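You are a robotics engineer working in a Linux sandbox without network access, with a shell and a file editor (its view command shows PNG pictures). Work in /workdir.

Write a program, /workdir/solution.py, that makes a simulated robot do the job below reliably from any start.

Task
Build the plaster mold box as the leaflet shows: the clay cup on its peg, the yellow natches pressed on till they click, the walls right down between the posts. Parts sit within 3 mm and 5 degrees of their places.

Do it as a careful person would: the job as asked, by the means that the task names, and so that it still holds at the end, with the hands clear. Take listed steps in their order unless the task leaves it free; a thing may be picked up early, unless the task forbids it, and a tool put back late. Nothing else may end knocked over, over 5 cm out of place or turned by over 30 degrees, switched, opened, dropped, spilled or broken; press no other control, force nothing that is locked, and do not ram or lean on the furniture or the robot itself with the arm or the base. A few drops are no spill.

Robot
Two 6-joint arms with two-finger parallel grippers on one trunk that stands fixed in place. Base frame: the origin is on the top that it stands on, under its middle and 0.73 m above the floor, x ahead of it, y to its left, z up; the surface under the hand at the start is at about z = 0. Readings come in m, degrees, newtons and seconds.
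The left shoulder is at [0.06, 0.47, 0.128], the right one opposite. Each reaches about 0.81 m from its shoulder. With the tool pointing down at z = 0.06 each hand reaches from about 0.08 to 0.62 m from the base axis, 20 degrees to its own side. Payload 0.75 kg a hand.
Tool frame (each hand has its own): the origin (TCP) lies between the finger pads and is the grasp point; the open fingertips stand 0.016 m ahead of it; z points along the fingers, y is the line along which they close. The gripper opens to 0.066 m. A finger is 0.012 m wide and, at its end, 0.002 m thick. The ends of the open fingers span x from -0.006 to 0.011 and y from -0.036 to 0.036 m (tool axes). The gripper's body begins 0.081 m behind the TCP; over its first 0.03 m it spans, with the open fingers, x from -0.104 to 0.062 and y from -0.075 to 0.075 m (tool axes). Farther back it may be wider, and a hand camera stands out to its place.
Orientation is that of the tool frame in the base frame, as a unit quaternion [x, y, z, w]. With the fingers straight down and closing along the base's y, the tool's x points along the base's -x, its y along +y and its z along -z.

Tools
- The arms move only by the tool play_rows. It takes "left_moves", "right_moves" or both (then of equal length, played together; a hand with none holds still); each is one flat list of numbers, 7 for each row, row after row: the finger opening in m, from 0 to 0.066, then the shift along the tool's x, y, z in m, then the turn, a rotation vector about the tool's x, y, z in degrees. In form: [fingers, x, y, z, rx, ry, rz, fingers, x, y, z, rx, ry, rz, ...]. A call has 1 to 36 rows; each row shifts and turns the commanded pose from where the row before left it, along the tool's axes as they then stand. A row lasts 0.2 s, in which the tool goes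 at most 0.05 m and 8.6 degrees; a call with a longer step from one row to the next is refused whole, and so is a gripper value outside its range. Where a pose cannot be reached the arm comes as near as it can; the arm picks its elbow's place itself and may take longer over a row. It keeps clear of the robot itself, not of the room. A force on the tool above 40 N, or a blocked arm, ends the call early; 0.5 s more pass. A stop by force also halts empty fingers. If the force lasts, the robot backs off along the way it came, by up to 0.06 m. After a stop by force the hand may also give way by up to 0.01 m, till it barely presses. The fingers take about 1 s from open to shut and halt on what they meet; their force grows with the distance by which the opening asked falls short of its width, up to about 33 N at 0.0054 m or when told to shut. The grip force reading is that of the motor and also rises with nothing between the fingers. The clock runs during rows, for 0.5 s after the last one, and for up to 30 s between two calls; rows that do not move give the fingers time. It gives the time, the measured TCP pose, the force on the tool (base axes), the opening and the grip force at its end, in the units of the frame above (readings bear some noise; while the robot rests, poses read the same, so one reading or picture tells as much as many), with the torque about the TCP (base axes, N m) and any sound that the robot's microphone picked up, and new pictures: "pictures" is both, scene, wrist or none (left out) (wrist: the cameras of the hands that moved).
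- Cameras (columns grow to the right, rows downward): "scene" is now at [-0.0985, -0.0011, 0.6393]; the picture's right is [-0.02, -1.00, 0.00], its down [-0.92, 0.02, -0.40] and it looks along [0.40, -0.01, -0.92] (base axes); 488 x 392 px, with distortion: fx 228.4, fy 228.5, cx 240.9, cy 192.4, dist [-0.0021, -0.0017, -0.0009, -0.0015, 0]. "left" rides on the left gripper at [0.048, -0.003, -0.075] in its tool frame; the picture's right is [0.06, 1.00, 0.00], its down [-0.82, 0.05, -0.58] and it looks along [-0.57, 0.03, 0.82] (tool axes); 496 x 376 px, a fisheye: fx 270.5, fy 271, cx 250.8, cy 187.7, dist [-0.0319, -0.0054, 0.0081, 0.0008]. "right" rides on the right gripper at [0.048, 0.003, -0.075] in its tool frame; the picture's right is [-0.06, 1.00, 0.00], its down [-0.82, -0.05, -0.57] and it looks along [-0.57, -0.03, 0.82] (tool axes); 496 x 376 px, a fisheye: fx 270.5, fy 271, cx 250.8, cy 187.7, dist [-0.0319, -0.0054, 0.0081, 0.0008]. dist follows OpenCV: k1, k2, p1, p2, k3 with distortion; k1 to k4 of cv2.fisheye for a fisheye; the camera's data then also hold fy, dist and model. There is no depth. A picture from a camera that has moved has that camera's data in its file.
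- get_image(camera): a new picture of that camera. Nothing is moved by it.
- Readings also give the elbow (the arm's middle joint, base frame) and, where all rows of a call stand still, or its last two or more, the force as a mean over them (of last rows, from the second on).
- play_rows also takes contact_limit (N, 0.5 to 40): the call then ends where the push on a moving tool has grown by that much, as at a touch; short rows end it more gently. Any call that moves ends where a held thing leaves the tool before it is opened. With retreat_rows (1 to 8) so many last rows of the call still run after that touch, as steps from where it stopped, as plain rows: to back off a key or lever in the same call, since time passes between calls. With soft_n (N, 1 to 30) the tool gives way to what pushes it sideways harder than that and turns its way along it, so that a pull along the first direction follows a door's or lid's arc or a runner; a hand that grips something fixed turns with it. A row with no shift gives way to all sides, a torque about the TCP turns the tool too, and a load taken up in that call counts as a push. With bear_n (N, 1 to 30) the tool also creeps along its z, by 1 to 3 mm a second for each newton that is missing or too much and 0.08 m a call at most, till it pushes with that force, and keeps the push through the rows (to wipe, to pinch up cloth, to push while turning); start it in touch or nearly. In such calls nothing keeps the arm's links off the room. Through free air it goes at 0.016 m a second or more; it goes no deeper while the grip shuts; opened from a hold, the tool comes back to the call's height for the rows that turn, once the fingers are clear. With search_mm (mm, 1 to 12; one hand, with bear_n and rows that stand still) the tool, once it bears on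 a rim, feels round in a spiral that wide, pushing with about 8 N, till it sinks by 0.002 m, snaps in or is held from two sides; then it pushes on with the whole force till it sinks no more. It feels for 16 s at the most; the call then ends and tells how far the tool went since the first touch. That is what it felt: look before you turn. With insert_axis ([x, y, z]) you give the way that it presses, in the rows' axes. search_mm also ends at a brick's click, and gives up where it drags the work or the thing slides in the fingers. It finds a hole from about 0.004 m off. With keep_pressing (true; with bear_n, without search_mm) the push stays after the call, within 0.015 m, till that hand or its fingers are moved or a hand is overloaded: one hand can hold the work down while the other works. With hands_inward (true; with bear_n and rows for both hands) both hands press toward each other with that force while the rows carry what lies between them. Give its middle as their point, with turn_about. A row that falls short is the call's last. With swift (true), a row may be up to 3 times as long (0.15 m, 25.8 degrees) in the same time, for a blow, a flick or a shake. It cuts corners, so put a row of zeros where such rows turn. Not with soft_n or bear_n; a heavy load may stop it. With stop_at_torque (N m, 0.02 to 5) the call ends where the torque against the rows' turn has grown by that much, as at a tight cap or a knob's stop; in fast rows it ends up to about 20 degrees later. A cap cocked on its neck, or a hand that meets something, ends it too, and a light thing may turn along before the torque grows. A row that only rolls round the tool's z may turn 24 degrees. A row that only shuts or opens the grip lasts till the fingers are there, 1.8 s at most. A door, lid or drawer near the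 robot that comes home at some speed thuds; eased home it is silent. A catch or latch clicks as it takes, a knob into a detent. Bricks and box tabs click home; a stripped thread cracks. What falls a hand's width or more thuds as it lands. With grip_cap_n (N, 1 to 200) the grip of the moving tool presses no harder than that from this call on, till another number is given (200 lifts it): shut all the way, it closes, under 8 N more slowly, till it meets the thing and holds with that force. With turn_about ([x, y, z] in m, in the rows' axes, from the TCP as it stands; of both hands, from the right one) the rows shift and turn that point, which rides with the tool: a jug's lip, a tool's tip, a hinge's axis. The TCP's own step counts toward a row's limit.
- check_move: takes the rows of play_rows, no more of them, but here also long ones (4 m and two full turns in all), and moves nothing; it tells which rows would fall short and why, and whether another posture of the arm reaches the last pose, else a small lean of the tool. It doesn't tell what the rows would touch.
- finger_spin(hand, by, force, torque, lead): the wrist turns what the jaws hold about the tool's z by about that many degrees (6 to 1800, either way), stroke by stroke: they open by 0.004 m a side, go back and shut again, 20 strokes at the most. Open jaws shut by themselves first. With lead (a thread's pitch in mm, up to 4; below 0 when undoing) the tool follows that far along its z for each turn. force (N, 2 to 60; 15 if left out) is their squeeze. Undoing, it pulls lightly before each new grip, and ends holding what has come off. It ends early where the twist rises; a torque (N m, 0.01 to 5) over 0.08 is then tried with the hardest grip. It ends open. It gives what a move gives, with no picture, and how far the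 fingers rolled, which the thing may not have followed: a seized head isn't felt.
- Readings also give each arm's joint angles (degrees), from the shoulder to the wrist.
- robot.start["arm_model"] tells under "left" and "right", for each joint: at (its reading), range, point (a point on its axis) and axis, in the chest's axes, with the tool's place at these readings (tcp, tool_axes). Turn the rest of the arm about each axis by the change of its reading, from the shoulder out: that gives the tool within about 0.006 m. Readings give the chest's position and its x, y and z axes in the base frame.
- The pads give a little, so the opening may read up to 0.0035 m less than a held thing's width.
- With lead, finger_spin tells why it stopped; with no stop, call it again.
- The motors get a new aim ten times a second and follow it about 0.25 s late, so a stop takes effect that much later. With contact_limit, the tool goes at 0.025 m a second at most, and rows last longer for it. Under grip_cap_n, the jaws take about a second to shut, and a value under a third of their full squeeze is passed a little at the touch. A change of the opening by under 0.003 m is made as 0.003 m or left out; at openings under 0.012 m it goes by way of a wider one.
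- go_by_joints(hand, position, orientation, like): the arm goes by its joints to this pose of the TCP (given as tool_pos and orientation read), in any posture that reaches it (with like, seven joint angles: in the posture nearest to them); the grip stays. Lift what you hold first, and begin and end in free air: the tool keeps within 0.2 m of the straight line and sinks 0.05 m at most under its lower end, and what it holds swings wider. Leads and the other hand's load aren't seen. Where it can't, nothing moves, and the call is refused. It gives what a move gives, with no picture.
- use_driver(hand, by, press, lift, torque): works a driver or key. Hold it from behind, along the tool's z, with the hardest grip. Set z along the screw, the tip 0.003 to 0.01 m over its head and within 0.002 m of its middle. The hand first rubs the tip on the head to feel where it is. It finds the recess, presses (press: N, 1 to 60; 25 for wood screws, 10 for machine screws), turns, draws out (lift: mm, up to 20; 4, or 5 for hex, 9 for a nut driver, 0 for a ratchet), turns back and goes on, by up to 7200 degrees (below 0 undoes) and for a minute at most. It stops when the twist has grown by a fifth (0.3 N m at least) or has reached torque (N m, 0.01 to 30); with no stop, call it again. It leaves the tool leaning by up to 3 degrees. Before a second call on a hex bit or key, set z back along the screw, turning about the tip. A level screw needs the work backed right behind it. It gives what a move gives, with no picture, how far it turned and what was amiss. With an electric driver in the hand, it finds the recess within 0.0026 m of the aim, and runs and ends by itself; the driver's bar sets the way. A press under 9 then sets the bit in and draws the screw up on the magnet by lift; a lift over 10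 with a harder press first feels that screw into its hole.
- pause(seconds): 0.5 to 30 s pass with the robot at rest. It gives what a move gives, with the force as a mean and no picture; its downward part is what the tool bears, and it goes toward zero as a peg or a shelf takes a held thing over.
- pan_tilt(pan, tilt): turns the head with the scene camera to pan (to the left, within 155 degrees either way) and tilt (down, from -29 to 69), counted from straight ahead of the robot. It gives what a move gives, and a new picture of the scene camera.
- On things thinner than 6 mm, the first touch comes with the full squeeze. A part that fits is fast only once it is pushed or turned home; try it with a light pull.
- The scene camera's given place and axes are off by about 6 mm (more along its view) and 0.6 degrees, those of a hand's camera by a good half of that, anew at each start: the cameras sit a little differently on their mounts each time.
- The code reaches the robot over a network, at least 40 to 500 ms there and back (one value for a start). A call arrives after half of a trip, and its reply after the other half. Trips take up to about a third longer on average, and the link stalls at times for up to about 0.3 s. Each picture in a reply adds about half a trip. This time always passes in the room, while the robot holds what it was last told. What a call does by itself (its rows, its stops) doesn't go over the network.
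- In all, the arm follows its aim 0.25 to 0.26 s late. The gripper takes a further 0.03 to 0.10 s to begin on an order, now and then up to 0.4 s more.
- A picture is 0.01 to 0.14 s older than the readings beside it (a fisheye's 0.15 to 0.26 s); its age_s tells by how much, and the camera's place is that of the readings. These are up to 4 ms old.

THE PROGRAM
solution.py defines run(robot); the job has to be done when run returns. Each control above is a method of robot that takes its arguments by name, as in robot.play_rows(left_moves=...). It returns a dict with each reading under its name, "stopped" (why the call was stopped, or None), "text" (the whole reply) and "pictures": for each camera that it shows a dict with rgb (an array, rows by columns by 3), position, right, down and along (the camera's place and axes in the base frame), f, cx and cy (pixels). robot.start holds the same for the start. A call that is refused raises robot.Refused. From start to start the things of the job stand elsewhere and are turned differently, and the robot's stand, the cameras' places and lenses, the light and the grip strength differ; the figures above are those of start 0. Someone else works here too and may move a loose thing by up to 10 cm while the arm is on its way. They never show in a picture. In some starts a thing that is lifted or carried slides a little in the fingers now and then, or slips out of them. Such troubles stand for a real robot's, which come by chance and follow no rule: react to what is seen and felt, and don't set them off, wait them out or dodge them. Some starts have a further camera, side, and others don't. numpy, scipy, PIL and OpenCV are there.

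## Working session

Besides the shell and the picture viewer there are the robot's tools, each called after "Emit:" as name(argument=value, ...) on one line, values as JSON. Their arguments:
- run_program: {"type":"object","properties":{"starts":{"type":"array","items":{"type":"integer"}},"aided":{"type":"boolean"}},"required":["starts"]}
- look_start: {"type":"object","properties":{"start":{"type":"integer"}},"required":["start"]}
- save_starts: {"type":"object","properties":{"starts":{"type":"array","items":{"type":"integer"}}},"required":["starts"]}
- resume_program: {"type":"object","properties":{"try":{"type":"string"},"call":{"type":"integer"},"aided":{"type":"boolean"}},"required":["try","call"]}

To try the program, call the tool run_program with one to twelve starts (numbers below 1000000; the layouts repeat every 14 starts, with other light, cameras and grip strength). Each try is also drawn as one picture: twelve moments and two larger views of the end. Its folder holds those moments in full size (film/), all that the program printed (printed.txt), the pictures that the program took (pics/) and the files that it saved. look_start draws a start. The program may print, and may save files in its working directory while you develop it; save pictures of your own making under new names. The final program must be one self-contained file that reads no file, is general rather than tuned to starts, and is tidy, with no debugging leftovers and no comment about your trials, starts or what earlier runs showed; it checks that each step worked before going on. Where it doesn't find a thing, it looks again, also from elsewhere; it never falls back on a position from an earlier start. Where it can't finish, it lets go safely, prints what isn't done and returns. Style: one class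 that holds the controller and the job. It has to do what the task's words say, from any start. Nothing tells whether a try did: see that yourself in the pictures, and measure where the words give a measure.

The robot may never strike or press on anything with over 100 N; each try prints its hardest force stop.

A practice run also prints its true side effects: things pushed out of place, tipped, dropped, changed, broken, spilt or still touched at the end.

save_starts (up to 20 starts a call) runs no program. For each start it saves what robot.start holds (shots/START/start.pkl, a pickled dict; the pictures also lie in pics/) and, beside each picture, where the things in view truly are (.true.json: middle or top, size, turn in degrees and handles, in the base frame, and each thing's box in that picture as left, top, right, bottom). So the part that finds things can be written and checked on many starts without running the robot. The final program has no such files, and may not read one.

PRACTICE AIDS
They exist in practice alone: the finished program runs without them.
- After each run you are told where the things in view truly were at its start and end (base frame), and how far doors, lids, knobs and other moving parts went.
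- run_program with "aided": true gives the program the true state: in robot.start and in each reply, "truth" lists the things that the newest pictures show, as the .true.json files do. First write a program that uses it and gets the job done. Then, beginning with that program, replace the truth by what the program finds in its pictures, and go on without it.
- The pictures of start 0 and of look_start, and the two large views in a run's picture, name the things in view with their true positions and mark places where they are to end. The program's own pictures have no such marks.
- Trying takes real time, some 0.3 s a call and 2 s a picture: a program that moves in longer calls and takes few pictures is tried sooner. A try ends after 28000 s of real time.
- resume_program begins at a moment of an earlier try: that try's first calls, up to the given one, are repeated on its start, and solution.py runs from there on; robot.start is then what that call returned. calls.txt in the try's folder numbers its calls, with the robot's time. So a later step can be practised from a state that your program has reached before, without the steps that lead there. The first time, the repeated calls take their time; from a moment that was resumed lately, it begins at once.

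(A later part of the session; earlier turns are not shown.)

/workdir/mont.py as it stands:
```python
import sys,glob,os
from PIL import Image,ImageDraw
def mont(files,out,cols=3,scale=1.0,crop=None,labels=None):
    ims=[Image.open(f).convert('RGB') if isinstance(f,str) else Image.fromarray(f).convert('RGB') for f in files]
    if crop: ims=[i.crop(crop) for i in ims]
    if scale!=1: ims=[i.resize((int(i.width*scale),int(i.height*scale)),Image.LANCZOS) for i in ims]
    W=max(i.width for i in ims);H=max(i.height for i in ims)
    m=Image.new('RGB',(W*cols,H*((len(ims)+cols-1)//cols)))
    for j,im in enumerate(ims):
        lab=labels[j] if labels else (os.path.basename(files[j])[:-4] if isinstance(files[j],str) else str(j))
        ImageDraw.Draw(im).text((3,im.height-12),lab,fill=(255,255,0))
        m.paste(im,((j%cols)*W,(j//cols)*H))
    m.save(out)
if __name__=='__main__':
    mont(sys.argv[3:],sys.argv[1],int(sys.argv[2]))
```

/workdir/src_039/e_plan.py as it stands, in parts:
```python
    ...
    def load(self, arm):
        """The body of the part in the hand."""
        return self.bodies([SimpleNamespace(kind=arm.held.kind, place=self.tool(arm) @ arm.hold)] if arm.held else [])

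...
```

View /workdir/v/n91.png

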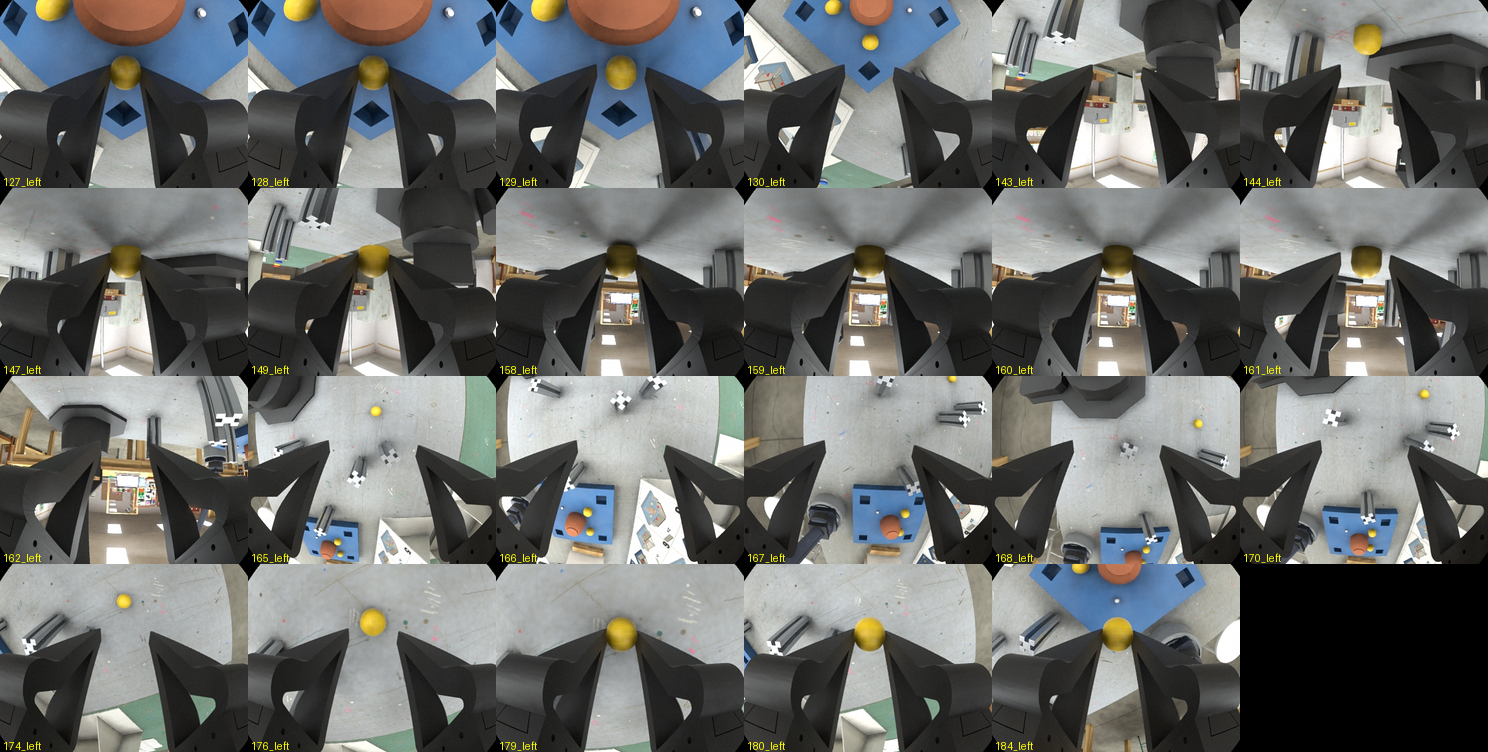

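Emit:
run_program(starts=[99,100,101,102,103,104,105,106,107,108,109,110])

```text
start 99: the program ran to its end; ended at 886 s after 355 calls; force stops 0; side effects: none; picture: runs/040_start99/film.png
truly, at the start (base frame, m): clay cup model middle [0.022, 0.157, 0.027], turned -123.0 degrees; corner post middle [0.166, 0.21, 0.049], turned -115.0 degrees; corner post middle [0.246, 0.132, 0.049], turned -102.0 degrees; corner post middle [0.17, 0.257, 0.049], turned -79.0 degrees; corner post middle [0.317, 0.283, 0.049], turned -105.0 degrees; cottle wall middle [0.146, -0.193, 0.05], turned 2.0 degrees; cottle wall middle [0.148, -0.239, 0.05], turned 2.0 degrees; cottle wall middle [0.149, -0.285, 0.05], turned 2.0 degrees; cottle wall middle [0.151, -0.331, 0.05], turned 2.0 degrees; yellow natch middle [0.137, 0.147, 0.01], turned 116.0 degrees; yellow natch middle [0.16, 0.34, 0.01], turned 102.0 degrees; yellow natch middle [-0.003, 0.361, 0.01], turned 96.0 degrees; mold box leaflet middle [0.41, -0.146, 0.133], turned -97.0 degrees; mold board middle [0.174, -0.017, 0.02], turned -90.0 degrees; wall rack middle [0.148, -0.262, 0.012], turned -88.0 degrees; kit box leaflet middle [0.648, 0.033, 0.133], turned 90.0 degrees
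truly, at the end (base frame, m): clay cup model middle [0.174, -0.016, 0.055], turned -122.0 degrees; corner post middle [0.244, 0.053, 0.059], turned -90.0 degrees; corner post middle [0.104, -0.086, 0.059], turned -90.0 degrees; corner post middle [0.244, -0.087, 0.059], turned -91.0 degrees; corner post middle [0.104, 0.053, 0.059], turned -90.0 degrees; cottle wall middle [0.175, 0.053, 0.066], turned 180.0 degrees; cottle wall middle [0.244, -0.017, 0.066], turned 90.0 degrees; cottle wall middle [0.104, -0.017, 0.066], turned 90.0 degrees; cottle wall middle [0.173, -0.086, 0.066], turned 180.0 degrees; yellow natch middle [0.21, -0.053, 0.038], turned 147.0 degrees; yellow natch middle [0.21, 0.019, 0.038], turned -169.0 degrees; yellow natch middle [0.138, 0.019, 0.038], turned 9.0 degrees; wall rack middle [0.148, -0.262, 0.012], turned -88.0 degrees; mold box leaflet middle [0.41, -0.146, 0.133], turned -97.0 degrees; mold board middle [0.174, -0.017, 0.02], turned -90.0 degrees; totem leaflet middle [0.275, -0.751, 0.133], turned 0.0 degrees
The mold box is built.

start 100: the program ran to its end; ended at 841 s after 365 calls; force stops 0; side effects: none; picture: runs/040_start100/film.png
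truly, at the start (base frame, m): clay cup model middle [0.056, 0.183, 0.027], turned -79.0 degrees; corner post middle [0.219, 0.119, 0.049], turned -69.0 degrees; corner post middle [0.265, 0.149, 0.049], turned -76.0 degrees; corner post middle [0.268, 0.269, 0.049], turned -88.0 degrees; corner post middle [0.21, 0.362, 0.049], turned -97.0 degrees; cottle wall middle [0.194, -0.18, 0.05], turned 1.0 degrees; cottle wall middle [0.195, -0.226, 0.05], turned 1.0 degrees; cottle wall middle [0.195, -0.272, 0.05], turned 1.0 degrees; cottle wall middle [0.196, -0.318, 0.05], turned 1.0 degrees; yellow natch middle [0.205, 0.218, 0.01], turned 111.0 degrees; yellow natch middle [0.019, 0.339, 0.01], turned 124.0 degrees; yellow natch middle [0.133, 0.258, 0.01], turned 105.0 degrees; mold box leaflet middle [0.408, -0.083, 0.133], turned -91.0 degrees; mold board middle [0.174, -0.017, 0.02], turned -90.0 degrees; wall rack middle [0.195, -0.249, 0.012], turned -89.0 degrees; kit box leaflet middle [0.648, 0.033, 0.133], turned 90.0 degrees
truly, at the end (base frame, m): clay cup model middle [0.174, -0.017, 0.055], turned -64.0 degrees; corner post middle [0.104, -0.087, 0.059], turned 180.0 degrees; corner post middle [0.244, 0.053, 0.059], turned -1.0 degrees; corner post middle [0.104, 0.053, 0.059], turned -180.0 degrees; corner post middle [0.244, -0.087, 0.059], turned 179.0 degrees; cottle wall middle [0.244, -0.017, 0.066], turned 90.0 degrees; cottle wall middle [0.174, 0.054, 0.066], turned 180.0 degrees; cottle wall middle [0.173, -0.087, 0.066], turned 0.0 degrees; cottle wall middle [0.104, -0.017, 0.066], turned 90.0 degrees; yellow natch middle [0.138, 0.019, 0.038], turned 19.0 degrees; yellow natch middle [0.21, -0.053, 0.038], turned 136.0 degrees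; wall rack middle [0.195, -0.25, 0.012], turned -89.0 degrees; mold box leaflet middle [0.408, -0.083, 0.133], turned -91.0 degrees; mold board middle [0.174, -0.017, 0.02], turned -90.0 degrees; totem leaflet middle [0.275, -0.751, 0.133], turned 0.0 degrees
The mold box is built.

start 101: the program ran to its end; ended at 833 s after 330 calls; force stops 0; side effects: none; picture: runs/040_start101/film.png
truly, at the start (base frame, m): clay cup model middle [0.006, 0.148, 0.027], turned -65.0 degrees; corner post middle [0.254, 0.15, 0.049], turned -59.0 degrees; corner post middle [0.201, 0.142, 0.049], turned -55.0 degrees; corner post middle [0.247, 0.33, 0.049], turned -91.0 degrees; corner post middle [0.33, 0.337, 0.049], turned -84.0 degrees; cottle wall middle [0.089, -0.189, 0.05], turned 10.0 degrees; cottle wall middle [0.097, -0.235, 0.05], turned 10.0 degrees; cottle wall middle [0.105, -0.28, 0.05], turned 10.0 degrees; cottle wall middle [0.113, -0.325, 0.05], turned 10.0 degrees; yellow natch middle [0.027, 0.213, 0.01], turned 81.0 degrees; yellow natch middle [0.044, 0.298, 0.01], turned 59.0 degrees; yellow natch middle [0.195, 0.426, 0.01], turned 103.0 degrees; totem leaflet middle [0.275, -0.751, 0.133], turned 0.0 degrees; glaze jar middle [0.645, -0.72, 0.053], turned 14.0 degrees; wall rack middle [0.101, -0.257, 0.012], turned -80.0 degrees
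truly, at the end (base frame, m): clay cup model middle [0.174, -0.016, 0.055], turned -5.0 degrees; corner post middle [0.244, 0.053, 0.059], turned -90.0 degrees; corner post middle [0.104, -0.087, 0.059], turned -180.0 degrees; corner post middle [0.244, -0.087, 0.059], turned 180.0 degrees; corner post middle [0.104, 0.053, 0.059], turned 180.0 degrees; cottle wall middle [0.244, -0.017, 0.066], turned 90.0 degrees; cottle wall middle [0.174, 0.053, 0.066], turned 180.0 degrees; cottle wall middle [0.104, -0.017, 0.066], turned 90.0 degrees; cottle wall middle [0.174, -0.087, 0.066], turned 180.0 degrees; yellow natch middle [0.21, -0.053, 0.038], turned 149.0 degrees; yellow natch middle [0.138, 0.019, 0.038], turned -93.0 degrees; wall rack middle [0.101, -0.257, 0.012], turned -80.0 degrees; mold board middle [0.174, -0.017, 0.02], turned -90.0 degrees; mold box leaflet middle [0.417, 0.012, 0.133], turned -94.0 degrees; totem leaflet middle [0.275, -0.751, 0.133], turned 0.0 degrees
The mold box is built.

start 102: the program ran to its end; ended at 849 s after 331 calls; force stops 0; side effects: none; picture: runs/040_start102/film.png
truly, at the start (base frame, m): clay cup model middle [0.055, 0.137, 0.027], turned -109.0 degrees; corner post middle [0.179, 0.212, 0.049], turned -65.0 degrees; corner post middle [0.205, 0.152, 0.049], turned -81.0 degrees; corner post middle [0.116, 0.306, 0.049], turned -104.0 degrees; corner post middle [0.246, 0.282, 0.049], turned -65.0 degrees; cottle wall middle [0.187, -0.224, 0.05], turned 31.0 degrees; cottle wall middle [0.211, -0.263, 0.05], turned 31.0 degrees; cottle wall middle [0.234, -0.303, 0.05], turned 31.0 degrees; cottle wall middle [0.258, -0.342, 0.05], turned 31.0 degrees; yellow natch middle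 [0.031, 0.297, 0.01], turned 59.0 degrees; yellow natch middle [0.024, 0.218, 0.01], turned 62.0 degrees; yellow natch middle [-0.022, 0.32, 0.01], turned 73.0 degrees; wall rack middle [0.222, -0.283, 0.012], turned -59.0 degrees; totem leaflet middle [0.275, -0.751, 0.133], turned 0.0 degrees; glaze jar middle [0.645, -0.72, 0.053], turned 14.0 degrees; mold box leaflet middle [0.441, -0.067, 0.133], turned -90.0 degrees
truly, at the end (base frame, m): clay cup model middle [0.174, -0.016, 0.055], turned -108.0 degrees; corner post middle [0.244, -0.087, 0.059], turned -91.0 degrees; corner post middle [0.104, -0.087, 0.059], turned -90.0 degrees; corner post middle [0.104, 0.053, 0.059], turned -90.0 degrees; corner post middle [0.244, 0.053, 0.059], turned -90.0 degrees; cottle wall middle [0.244, -0.016, 0.066], turned 90.0 degrees; cottle wall middle [0.173, 0.054, 0.066], turned 180.0 degrees; cottle wall middle [0.104, -0.017, 0.066], turned 90.0 degrees; cottle wall middle [0.174, -0.087, 0.066], turned 0.0 degrees; yellow natch middle [0.138, 0.019, 0.038], turned -45.0 degrees; yellow natch middle [0.21, 0.019, 0.038], turned -150.0 degrees; yellow natch middle [0.21, -0.053, 0.038], turned 150.0 degrees; wall rack middle [0.222, -0.283, 0.012], turned -59.0 degrees; mold box leaflet middle [0.441, -0.067, 0.133], turned -90.0 degrees; mold board middle [0.174, -0.017, 0.02], turned -90.0 degrees; totem leaflet middle [0.275, -0.751, 0.133], turned 0.0 degrees
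The mold box is built.

start 103: the program ran to its end; ended at 871 s after 327 calls; force stops 0; side effects: none; picture: runs/040_start103/film.png
truly, at the start (base frame, m): clay cup model middle [0.042, 0.198, 0.027], turned -104.0 degrees; corner post middle [0.133, 0.134, 0.049], turned -120.0 degrees; corner post middle [0.184, 0.188, 0.049], turned -102.0 degrees; corner post middle [0.292, 0.205, 0.049], turned -52.0 degrees; corner post middle [0.35, 0.37, 0.049], turned -70.0 degrees; cottle wall middle [0.083, -0.185, 0.05], turned -15.0 degrees; cottle wall middle [0.071, -0.23, 0.05], turned -15.0 degrees; cottle wall middle [0.059, -0.274, 0.05], turned -15.0 degrees; cottle wall middle [0.047, -0.319, 0.05], turned -15.0 degrees; yellow natch middle [0.012, 0.261, 0.01], turned 65.0 degrees; yellow natch middle [-0.014, 0.334, 0.01], turned 107.0 degrees; yellow natch middle [0.202, 0.367, 0.01], turned 62.0 degrees; totem leaflet middle [0.275, -0.751, 0.133], turned 0.0 degrees; glaze jar middle [0.645, -0.72, 0.053], turned 14.0 degrees; mold box leaflet middle [0.397, -0.05, 0.133], turned -91.0 degrees; wall rack middle [0.065, -0.252, 0.012], turned -105.0 degrees
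truly, at the end (base frame, m): clay cup model middle [0.174, -0.016, 0.055], turned -73.0 degrees; corner post middle [0.244, 0.053, 0.059], turned -91.0 degrees; corner post middle [0.244, -0.087, 0.059], turned -90.0 degrees; corner post middle [0.104, 0.053, 0.059], turned 180.0 degrees; corner post middle [0.104, -0.087, 0.059], turned -180.0 degrees; cottle wall middle [0.173, 0.053, 0.066], turned -180.0 degrees; cottle wall middle [0.244, -0.017, 0.066], turned -89.0 degrees; cottle wall middle [0.104, -0.016, 0.066], turned -90.0 degrees; cottle wall middle [0.173, -0.087, 0.066], turned 0.0 degrees; yellow natch middle [0.21, -0.053, 0.038], turned 121.0 degrees; yellow natch middle [0.21, 0.019, 0.038], turned -90.0 degrees; yellow natch middle [0.138, 0.019, 0.038], turned -119.0 degrees; wall rack middle [0.065, -0.252, 0.012], turned -105.0 degrees; mold box leaflet middle [0.397, -0.05, 0.133], turned -91.0 degrees; mold board middle [0.174, -0.017, 0.02], turned -90.0 degrees; totem leaflet middle [0.275, -0.751, 0.133], turned 0.0 degrees
The mold box is built.

start 104: the program ran to its end; ended at 783 s after 335 calls; force stops 0; side effects: none; picture: runs/040_start104/film.png
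truly, at the start (base frame, m): clay cup model middle [0.07, 0.225, 0.027], turned -112.0 degrees; corner post middle [0.154, 0.172, 0.049], turned -122.0 degrees; corner post middle [0.229, 0.257, 0.049], turned -124.0 degrees; corner post middle [0.209, 0.393, 0.049], turned -107.0 degrees; corner post middle [0.36, 0.312, 0.049], turned -85.0 degrees; cottle wall middle [0.155, -0.22, 0.05], turned 16.0 degrees; cottle wall middle [0.168, -0.265, 0.05], turned 16.0 degrees; cottle wall middle [0.181, -0.309, 0.05], turned 16.0 degrees; cottle wall middle [0.194, -0.353, 0.05], turned 16.0 degrees; yellow natch middle [0.172, 0.342, 0.01], turned 122.0 degrees; totem leaflet middle [0.275, -0.701, 0.133], turned 0.0 degrees; wall rack middle [0.175, -0.287, 0.012], turned -74.0 degrees; glaze jar middle [0.645, -0.67, 0.053], turned 14.0 degrees; glaze jar middle [0.76, -0.655, 0.053], turned 0.0 degrees
truly, at the end (base frame, m): clay cup model middle [0.174, 0.034, 0.055], turned -97.0 degrees; corner post middle [0.244, 0.103, 0.059], turned 180.0 degrees; corner post middle [0.244, -0.037, 0.059], turned 180.0 degrees; corner post middle [0.104, -0.037, 0.059], turned -90.0 degrees; corner post middle [0.104, 0.104, 0.059], turned 90.0 degrees; cottle wall middle [0.244, 0.034, 0.066], turned 90.0 degrees; cottle wall middle [0.173, -0.036, 0.066], turned 0.0 degrees; cottle wall middle [0.104, 0.034, 0.066], turned 90.0 degrees; cottle wall middle [0.173, 0.103, 0.066], turned 180.0 degrees; yellow natch middle [0.138, 0.069, 0.038], turned 2.0 degrees; wall rack middle [0.175, -0.287, 0.012], turned -74.0 degrees; totem leaflet middle [0.275, -0.701, 0.133], turned 0.0 degrees; mold board middle [0.174, 0.033, 0.02], turned -90.0 degrees; mold box leaflet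 middle [0.439, -0.033, 0.133], turned -90.0 degrees
The mold box is built.

start 105: the program ran to its end; ended at 941 s after 394 calls; force stops 0; side effects: none; picture: runs/040_start105/film.png
truly, at the start (base frame, m): clay cup model middle [0.013, 0.114, 0.027], turned -115.0 degrees; corner post middle [0.19, 0.125, 0.049], turned -66.0 degrees; corner post middle [0.278, 0.267, 0.049], turned -124.0 degrees; corner post middle [0.124, 0.307, 0.049], turned -105.0 degrees; corner post middle [0.332, 0.306, 0.049], turned -51.0 degrees; cottle wall middle [0.182, -0.2, 0.05], turned -11.0 degrees; cottle wall middle [0.173, -0.245, 0.05], turned -11.0 degrees; cottle wall middle [0.164, -0.29, 0.05], turned -11.0 degrees; cottle wall middle [0.155, -0.335, 0.05], turned -11.0 degrees; yellow natch middle [0.126, 0.152, 0.01], turned 99.0 degrees; yellow natch middle [0.076, 0.337, 0.01], turned 123.0 degrees; yellow natch middle [0.029, 0.273, 0.01], turned 126.0 degrees; totem leaflet middle [0.275, -0.751, 0.133], turned 0.0 degrees; wall rack middle [0.168, -0.267, 0.012], turned -101.0 degrees; glaze jar middle [0.645, -0.72, 0.053], turned 14.0 degrees; mold box leaflet middle [0.431, -0.106, 0.133], turned -90.0 degrees
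truly, at the end (base frame, m): clay cup model middle [0.175, -0.017, 0.055], turned 49.0 degrees; corner post middle [0.244, -0.087, 0.059], turned -90.0 degrees; corner post middle [0.104, 0.053, 0.059], turned 180.0 degrees; corner post middle [0.104, -0.087, 0.059], turned -90.0 degrees; corner post middle [0.244, 0.053, 0.059], turned 0.0 degrees; cottle wall middle [0.174, 0.053, 0.066], turned 180.0 degrees; cottle wall middle [0.104, -0.017, 0.066], turned 90.0 degrees; cottle wall middle [0.244, -0.017, 0.066], turned 90.0 degrees; cottle wall middle [0.174, -0.086, 0.066], turned 180.0 degrees; yellow natch middle [0.21, 0.019, 0.038], turned -151.0 degrees; yellow natch middle [0.138, 0.019, 0.038], turned 60.0 degrees; yellow natch middle [0.21, -0.053, 0.038], turned -179.0 degrees; wall rack middle [0.168, -0.268, 0.012], turned -102.0 degrees; mold box leaflet middle [0.431, -0.106, 0.133], turned -90.0 degrees; mold board middle [0.174, -0.017, 0.02], turned -90.0 degrees; totem leaflet middle [0.275, -0.751, 0.133], turned 0.0 degrees
Another attempt at the natch 3: no natch was ready to be taken.
The mold box is built.

start 106: the program ran to its end; ended at 899 s after 383 calls; force stops 0; side effects: none; picture: runs/040_start106/film.png
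truly, at the start (base frame, m): clay cup model middle [0.037, 0.226, 0.027], turned -59.0 degrees; corner post middle [0.169, 0.169, 0.049], turned -99.0 degrees; corner post middle [0.313, 0.29, 0.049], turned -100.0 degrees; corner post middle [0.236, 0.32, 0.049], turned -99.0 degrees; corner post middle [0.284, 0.406, 0.049], turned -52.0 degrees; cottle wall middle [0.206, -0.211, 0.05], turned -20.0 degrees; cottle wall middle [0.191, -0.254, 0.05], turned -20.0 degrees; cottle wall middle [0.175, -0.298, 0.05], turned -20.0 degrees; cottle wall middle [0.159, -0.341, 0.05], turned -20.0 degrees; yellow natch middle [0.169, 0.217, 0.01], turned 76.0 degrees; yellow natch middle [0.06, 0.293, 0.01], turned 93.0 degrees; yellow natch middle [0.032, 0.347, 0.01], turned 68.0 degrees; totem leaflet middle [0.275, -0.701, 0.133], turned 0.0 degrees; wall rack middle [0.183, -0.276, 0.012], turned -110.0 degrees; glaze jar middle [0.645, -0.67, 0.053], turned 14.0 degrees; glaze jar middle [0.76, -0.655, 0.053], turned 0.0 degrees
truly, at the end (base frame, m): clay cup model middle [0.174, 0.032, 0.055], turned -42.0 degrees; corner post middle [0.244, -0.037, 0.059], turned -90.0 degrees; corner post middle [0.104, 0.103, 0.059], turned -90.0 degrees; corner post middle [0.104, -0.037, 0.059], turned -89.0 degrees; corner post middle [0.244, 0.103, 0.059], turned -90.0 degrees; cottle wall middle [0.174, -0.037, 0.066], turned 0.0 degrees; cottle wall middle [0.103, 0.033, 0.066], turned 90.0 degrees; cottle wall middle [0.173, 0.104, 0.066], turned -180.0 degrees; cottle wall middle [0.244, 0.034, 0.066], turned -90.0 degrees; yellow natch middle [0.21, -0.003, 0.038], turned 120.0 degrees; yellow natch middle [0.21, 0.069, 0.038], turned -153.0 degrees; yellow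 natch middle [0.138, 0.069, 0.038], turned -42.0 degrees; wall rack middle [0.183, -0.276, 0.012], turned -110.0 degrees; totem leaflet middle [0.275, -0.701, 0.133], turned 0.0 degrees; mold board middle [0.174, 0.033, 0.02], turned -90.0 degrees; mold box leaflet middle [0.41, -0.023, 0.133], turned -94.0 degrees
Another attempt at the cup: the cup is not between the fingers.
Another attempt at the natch 1: the natch is no longer where it was.
The mold box is built.

start 107: the program ran to its end; ended at 816 s after 345 calls; force stops 0; side effects: none; picture: runs/040_start107/film.png
truly, at the start (base frame, m): clay cup model middle [0.142, 0.244, 0.027], turned -82.0 degrees; corner post middle [0.155, 0.125, 0.049], turned -89.0 degrees; corner post middle [0.368, 0.153, 0.049], turned -108.0 degrees; corner post middle [0.244, 0.332, 0.049], turned -89.0 degrees; corner post middle [0.347, 0.253, 0.049], turned -66.0 degrees; cottle wall middle [0.239, -0.221, 0.05], turned -3.0 degrees; cottle wall middle [0.236, -0.267, 0.05], turned -3.0 degrees; cottle wall middle [0.234, -0.313, 0.05], turned -3.0 degrees; cottle wall middle [0.231, -0.359, 0.05], turned -3.0 degrees; yellow natch middle [0.181, 0.362, 0.01], turned 83.0 degrees; yellow natch middle [0.124, 0.35, 0.01], turned 113.0 degrees; mold board middle [0.174, -0.017, 0.02], turned -90.0 degrees; mold box leaflet middle [0.432, -0.146, 0.133], turned -89.0 degrees; wall rack middle [0.235, -0.29, 0.012], turned -93.0 degrees; kit box leaflet middle [0.648, 0.033, 0.133], turned 90.0 degrees
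truly, at the end (base frame, m): clay cup model middle [0.174, -0.017, 0.055], turned -97.0 degrees; corner post middle [0.244, -0.087, 0.059], turned -91.0 degrees; corner post middle [0.104, 0.053, 0.059], turned -180.0 degrees; corner post middle [0.104, -0.087, 0.059], turned -180.0 degrees; corner post middle [0.244, 0.053, 0.059], turned -90.0 degrees; cottle wall middle [0.244, -0.016, 0.066], turned 90.0 degrees; cottle wall middle [0.173, -0.086, 0.066], turned 0.0 degrees; cottle wall middle [0.103, -0.016, 0.066], turned 90.0 degrees; cottle wall middle [0.173, 0.054, 0.066], turned 180.0 degrees; yellow natch middle [0.21, -0.053, 0.038], turned 179.0 degrees; yellow natch middle [0.138, 0.019, 0.038], turned -42.0 degrees; wall rack middle [0.235, -0.29, 0.012], turned -93.0 degrees; mold box leaflet middle [0.432, -0.146, 0.133], turned -89.0 degrees; mold board middle [0.174, -0.017, 0.02], turned -90.0 degrees; totem leaflet middle [0.275, -0.751, 0.133], turned 0.0 degrees
The mold box is built.

start 108: the program ran to its end; ended at 856 s after 353 calls; force stops 0; side effects: none; picture: runs/040_start108/film.png
truly, at the start (base frame, m): clay cup model middle [0.04, 0.186, 0.027], turned -59.0 degrees; corner post middle [0.201, 0.159, 0.049], turned -84.0 degrees; corner post middle [0.314, 0.199, 0.049], turned -121.0 degrees; corner post middle [0.258, 0.309, 0.049], turned -53.0 degrees; corner post middle [0.197, 0.35, 0.049], turned -106.0 degrees; cottle wall middle [0.134, -0.216, 0.05], turned 32.0 degrees; cottle wall middle [0.158, -0.255, 0.05], turned 32.0 degrees; cottle wall middle [0.183, -0.294, 0.05], turned 32.0 degrees; cottle wall middle [0.207, -0.333, 0.05], turned 32.0 degrees; yellow natch middle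 [0.159, 0.209, 0.01], turned 103.0 degrees; yellow natch middle [0.089, 0.298, 0.01], turned 96.0 degrees; yellow natch middle [0.175, 0.302, 0.01], turned 91.0 degrees; totem leaflet middle [0.275, -0.751, 0.133], turned 0.0 degrees; wall rack middle [0.171, -0.274, 0.012], turned -58.0 degrees; glaze jar middle [0.645, -0.72, 0.053], turned 14.0 degrees; mold box leaflet middle [0.404, -0.1, 0.133], turned -95.0 degrees
truly, at the end (base frame, m): clay cup model middle [0.174, -0.016, 0.055], turned -44.0 degrees; corner post middle [0.244, -0.087, 0.059], turned -90.0 degrees; corner post middle [0.104, 0.053, 0.059], turned -90.0 degrees; corner post middle [0.104, -0.087, 0.059], turned -90.0 degrees; corner post middle [0.244, 0.053, 0.059], turned -180.0 degrees; cottle wall middle [0.243, -0.016, 0.066], turned 90.0 degrees; cottle wall middle [0.174, 0.053, 0.066], turned 180.0 degrees; cottle wall middle [0.174, -0.086, 0.066], turned 0.0 degrees; cottle wall middle [0.104, -0.017, 0.066], turned 90.0 degrees; yellow natch middle [0.21, -0.053, 0.038], turned 124.0 degrees; yellow natch middle [0.138, 0.019, 0.038], turned 1.0 degrees; wall rack middle [0.171, -0.274, 0.012], turned -58.0 degrees; mold box leaflet middle [0.404, -0.1, 0.133], turned -95.0 degrees; mold board middle [0.174, -0.017, 0.02], turned -90.0 degrees; totem leaflet middle [0.275, -0.751, 0.133], turned 0.0 degrees
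Another attempt at the near left post: the post is not between the fingers.
The mold box is built.

start 109: the program ran to its end; ended at 843 s after 347 calls; force stops 0; side effects: none; picture: runs/040_start109/film.png
truly, at the start (base frame, m): clay cup model middle [0.036, 0.144, 0.027], turned -97.0 degrees; corner post middle [0.185, 0.131, 0.049], turned -112.0 degrees; corner post middle [0.364, 0.219, 0.049], turned -112.0 degrees; corner post middle [0.177, 0.347, 0.049], turned -102.0 degrees; corner post middle [0.287, 0.408, 0.049], turned -119.0 degrees; cottle wall middle [0.093, -0.187, 0.05], turned 21.0 degrees; cottle wall middle [0.11, -0.23, 0.05], turned 21.0 degrees; cottle wall middle [0.127, -0.273, 0.05], turned 21.0 degrees; cottle wall middle [0.143, -0.315, 0.05], turned 21.0 degrees; yellow natch middle [0.118, 0.313, 0.01], turned 64.0 degrees; yellow natch middle [0.015, 0.264, 0.01], turned 93.0 degrees; yellow natch middle [0.194, 0.254, 0.01], turned 116.0 degrees; mold box leaflet middle [0.405, -0.069, 0.133], turned -95.0 degrees; mold board middle [0.174, -0.017, 0.02], turned -90.0 degrees; wall rack middle [0.118, -0.251, 0.012], turned -69.0 degrees; kit box leaflet middle [0.648, 0.033, 0.133], turned 90.0 degrees
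truly, at the end (base frame, m): clay cup model middle [0.174, -0.016, 0.055], turned -96.0 degrees; corner post middle [0.244, 0.053, 0.059], turned -180.0 degrees; corner post middle [0.104, 0.054, 0.059], turned -180.0 degrees; corner post middle [0.104, -0.087, 0.059], turned -180.0 degrees; corner post middle [0.244, -0.087, 0.059], turned -180.0 degrees; cottle wall middle [0.173, 0.054, 0.066], turned 180.0 degrees; cottle wall middle [0.244, -0.016, 0.066], turned 90.0 degrees; cottle wall middle [0.173, -0.087, 0.066], turned 0.0 degrees; cottle wall middle [0.104, -0.016, 0.066], turned 90.0 degrees; yellow natch middle [0.138, 0.019, 0.038], turned -58.0 degrees; yellow natch middle [0.21, -0.053, 0.038], turned 128.0 degrees; wall rack middle [0.118, -0.251, 0.012], turned -69.0 degrees; mold box leaflet middle [0.405, -0.069, 0.133], turned -95.0 degrees; mold board middle [0.174, -0.017, 0.02], turned -90.0 degrees; totem leaflet middle [0.275, -0.751, 0.133], turned 0.0 degrees
The mold box is built.

start 110: the program ran to its end; ended at 1151 s after 434 calls; force stops 0; side effects: none; picture: runs/040_start110/film.png
truly, at the start (base frame, m): clay cup model middle [0.13, 0.201, 0.027], turned -102.0 degrees; corner post middle [0.25, 0.209, 0.049], turned -114.0 degrees; corner post middle [0.241, 0.26, 0.049], turned -114.0 degrees; corner post middle [0.213, 0.348, 0.049], turned -96.0 degrees; corner post middle [0.32, 0.43, 0.049], turned -68.0 degrees; cottle wall middle [0.192, -0.214, 0.05], turned -37.0 degrees; cottle wall middle [0.165, -0.251, 0.05], turned -37.0 degrees; cottle wall middle [0.137, -0.287, 0.05], turned -37.0 degrees; cottle wall middle [0.109, -0.324, 0.05], turned -37.0 degrees; yellow natch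 middle [0.021, 0.199, 0.01], turned 93.0 degrees; yellow natch middle [0.154, 0.345, 0.01], turned 102.0 degrees; yellow natch middle [-0.02, 0.334, 0.01], turned 123.0 degrees; totem leaflet middle [0.275, -0.701, 0.133], turned 0.0 degrees; mold box leaflet middle [0.411, 0.106, 0.133], turned -90.0 degrees; glaze jar middle [0.645, -0.67, 0.053], turned 14.0 degrees; wall rack middle [0.151, -0.269, 0.012], turned -127.0 degrees
truly, at the end (base frame, m): clay cup model middle [0.174, 0.032, 0.055], turned -100.0 degrees; corner post middle [0.244, 0.103, 0.059], turned -90.0 degrees; corner post middle [0.104, 0.104, 0.059], turned -90.0 degrees; corner post middle [0.104, -0.037, 0.059], turned 0.0 degrees; corner post middle [0.244, -0.037, 0.059], turned 179.0 degrees; cottle wall middle [0.173, 0.103, 0.066], turned 179.0 degrees; cottle wall middle [0.104, 0.034, 0.066], turned 90.0 degrees; cottle wall middle [0.243, 0.034, 0.066], turned -90.0 degrees; cottle wall middle [0.174, -0.036, 0.066], turned 0.0 degrees; yellow natch middle [0.138, 0.069, 0.038], turned 16.0 degrees; yellow natch middle [0.21, -0.003, 0.038], turned -159.0 degrees; wall rack middle [0.15, -0.27, 0.012], turned -127.0 degrees; mold box leaflet middle [0.411, 0.106, 0.133], turned -90.0 degrees; totem leaflet middle [0.275, -0.701, 0.133], turned 0.0 degrees; mold board middle [0.174, 0.033, 0.02], turned -90.0 degrees
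Another attempt at the cup: the cup is not between the fingers.
Another attempt at the far left post: the post is not between the fingers.
Another attempt at the near left post: no post was ready to be taken.
The mold box is built.
```

```bash
cd /workdir; python3 - <<'EOF'
import glob,os,re,json
from mont import mont
fs=[];lb=[]
for s in range(99,111):
    f=sorted(glob.glob(f'runs/040_start{s}/pics/*_right.png'))[-3]
    fs.append(f); lb.append(f'{s} '+os.path.basename(f))
mont(fs,'v/end040.png',6,0.85,crop=(110,0,390,250),labels=lb)
fs=sorted(glob.glob('runs/040_start110/pics/*_left.png'))
sel=[f for f in fs if 225<=int(os.path.basename(f)[:3])<=335]
print(len(sel))
mont(sel[:48],'v/p110.png',8,0.38)
# slide / loss events per kind in dev logs
import collections
C=collections.Counter()
for d in sorted(glob.glob('runs/0*_start*/dev.txt')):
    run=int(d[5:8])
    if run not in (17,19,20,22,35,38): continue
    kind=None
    for l in open(d):
        m=re.search(r'PICK \w+ (\w+)',l)
        if m: kind=m.group(1); C[kind,'picks']+=1
        if 'LOST' in l: C[kind,'lost']+=1; print(d[5:17],kind,l.strip()[:150])
        m=re.search(r'SLID \[([^\]]*)\]',l)
        if m:
            v=[float(x) for x in m.group(1).split()]
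            if abs(v[2])>7: C[kind,'slid']+=1; print(d[5:17],kind,l.strip()[:130])
print(C)
EOF
```

```text
51
017_start18/ post 171    hold SLID [  5.2  -0.6 -27.4  -0.4  -4.2  -0.2] q 0.98* w 0.0235 at   [115, 307, 146, -105.0, 4]
017_start23/ wall 210    HOLD LOST w 0.005 [] [243, -18, 66, 90.0, 1]
017_start23/ wall 509    hold SLID [ -1.2  -0.1 -18.4   0.2   1.3  -0.1] q 0.79* w 0.005 at [ 0.6 -0.6 65.6  0.   1.3 -0. ]  [244, -15, 149, 90.0, 0
019_start26/ post 185    hold SLID [ -0.1   1.5 -25.    1.1  -0.2   0.1] q 1.00* w 0.0236 at   [252, 208, 149, -113.0, 1]
019_start26/ wall 272    HOLD LOST w 0.0049 [] [243, 33, 149, -90.0, 0]
019_start26/ wall 280    HOLD LOST w 0.0049 [] [164, -250, 52, -37.0, 0]
019_start28/ wall 237    HOLD LOST w 0.0048 [] [244, -18, 164, 90.0, 0]
019_start28/ wall 237    HOLD LOST w 0.0048 [] [244, -18, 164, 90.0, 0]
019_start30/ post 181    hold SLID [ 12.3  -0.    8.4  -0.  -17.8  -0.1] q 0.88* w 0.0235 at [ 13.4  -0.7  60.8  -7.1 -24.6   1.1]  [236, 58, 115, -
020_start34/ post 175    HOLD LOST w 0.0 [] [215, 187, 12, -109.0, 90]
022_start44/ wall 275    hold SLID [ -0.4  -0.  -17.7   0.    0.2  -0.1] q 0.97* w 0.005 at   [244, -18, 147, 90.0, 0]
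022_start50/ post 171    hold SLID [  1.6   0.5 -30.3   0.4  -0.    0.1] q 0.90* w 0.0234 at   [239, 321, 144, -99.0, 1]
022_start50/ post 285    hold SLID [ -0.1  -0.8 -32.   -0.5   0.1  -0.1] q 0.81* w 0.0234 at   [284, 406, 140, -52.0, 1]
022_start51/ post 148    hold SLID [ -1.2  -0.1 -24.7  -0.1   0.5  -0.2] q 0.92* w 0.0235 at   [242, 332, 149, -90.0, 0]
035_start61/ post 125    HOLD LOST w 0.0 [] [226, 250, 12, 150.0, 90]
035_start61/ post 207    HOLD LOST w 0.0 [] [151, 354, 12, -110.0, 90]
035_start63/ post 237    hold SLID [  1.3  -0.2 -29.2  -0.1  -0.1   0. ] q 0.98* w 0.0234 at   [276, 267, 143, -125.0, 0]
Counter({('wall', 'picks'): 295, ('post', 'picks'): 244, ('natch', 'picks'): 212, ('cup', 'picks'): 68, ('post', 'slid'): 7, ('wall', 'lost'): 5, ('post', 'lost'): 3, ('wall', 'slid'): 2})
```

View /workdir/v/end040.png

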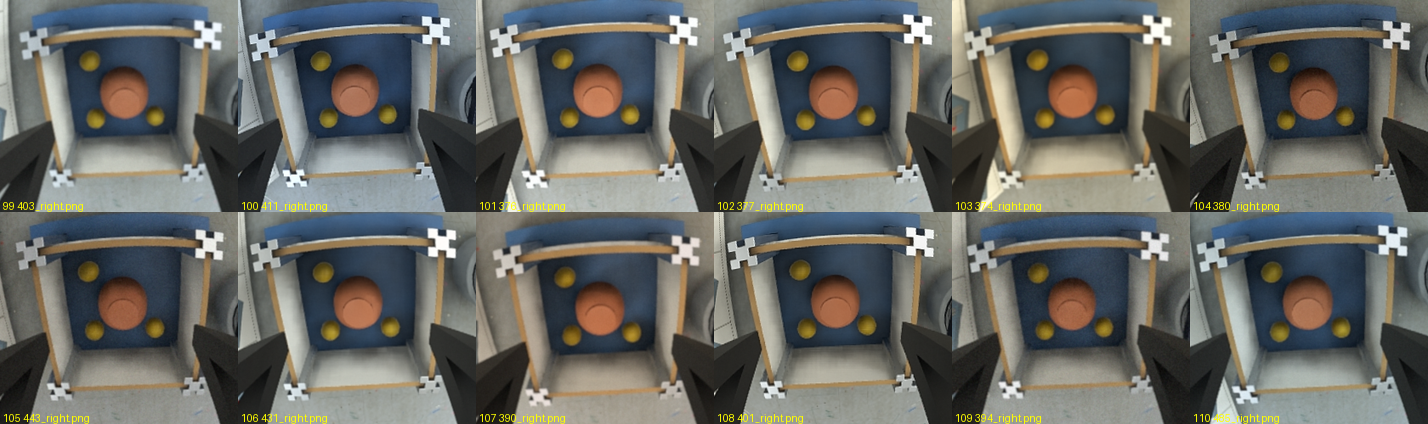

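View /workdir/v/p110.png

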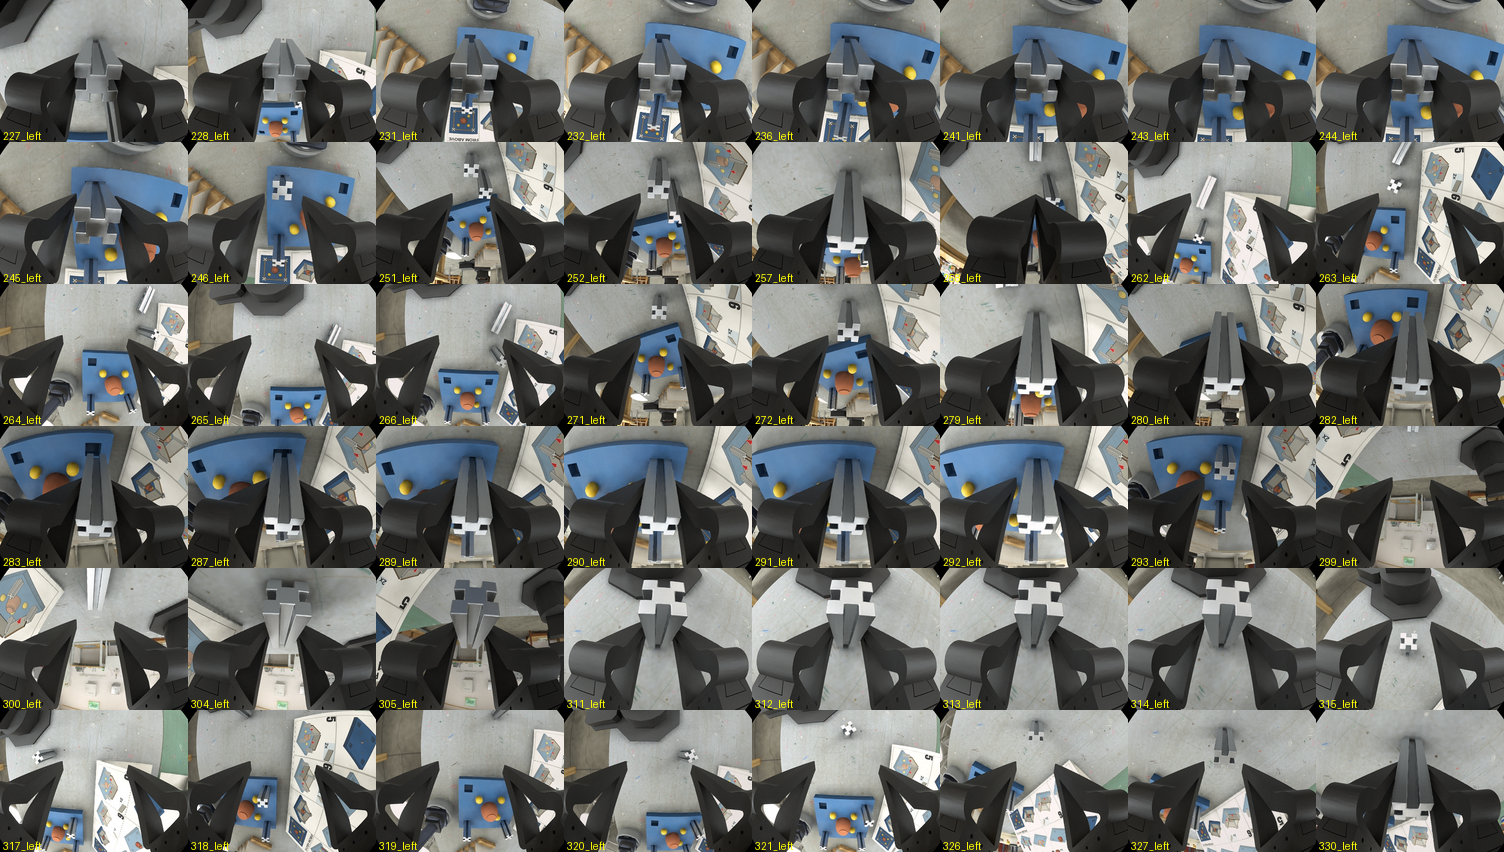

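```bash
cd /workdir && python3 - <<'EOF'
import glob,os,re,json
import numpy as np
from PIL import Image
from mont import mont
fs=[];lb=[]
for r,s in ((39,90),(40,106),(40,110),(40,104),(39,92)):
    allf=sorted(glob.glob(f'runs/0{r}_start{s}/pics/*_left.png'))
    # closest cup pictures
    def red(f):
        a=np.asarray(Image.open(f).convert('RGB')).astype(int); return ((a[...,0]-a[...,1])>45).sum()
    cand=[f for f in allf if 45<int(os.path.basename(f)[:3])<100]
    big=[i for i,f in enumerate(cand) if red(f)>14000]
    idx=[big[0],big[0]+1]+([big[1],big[1]+1] if big[1]>big[0]+2 else [big[0]+2,big[0]+3])
    for i in idx:
        f=cand[i]; j=json.load(open(f[:-3]+'json')); fs.append(f); lb.append(f'{s} {os.path.basename(f)[:3]} z={j["position"][2]:.3f}')
mont(fs,'v/cups.png',4,0.8,crop=(50,0,450,280),labels=lb)
EOF
```

```text
(no output)
```

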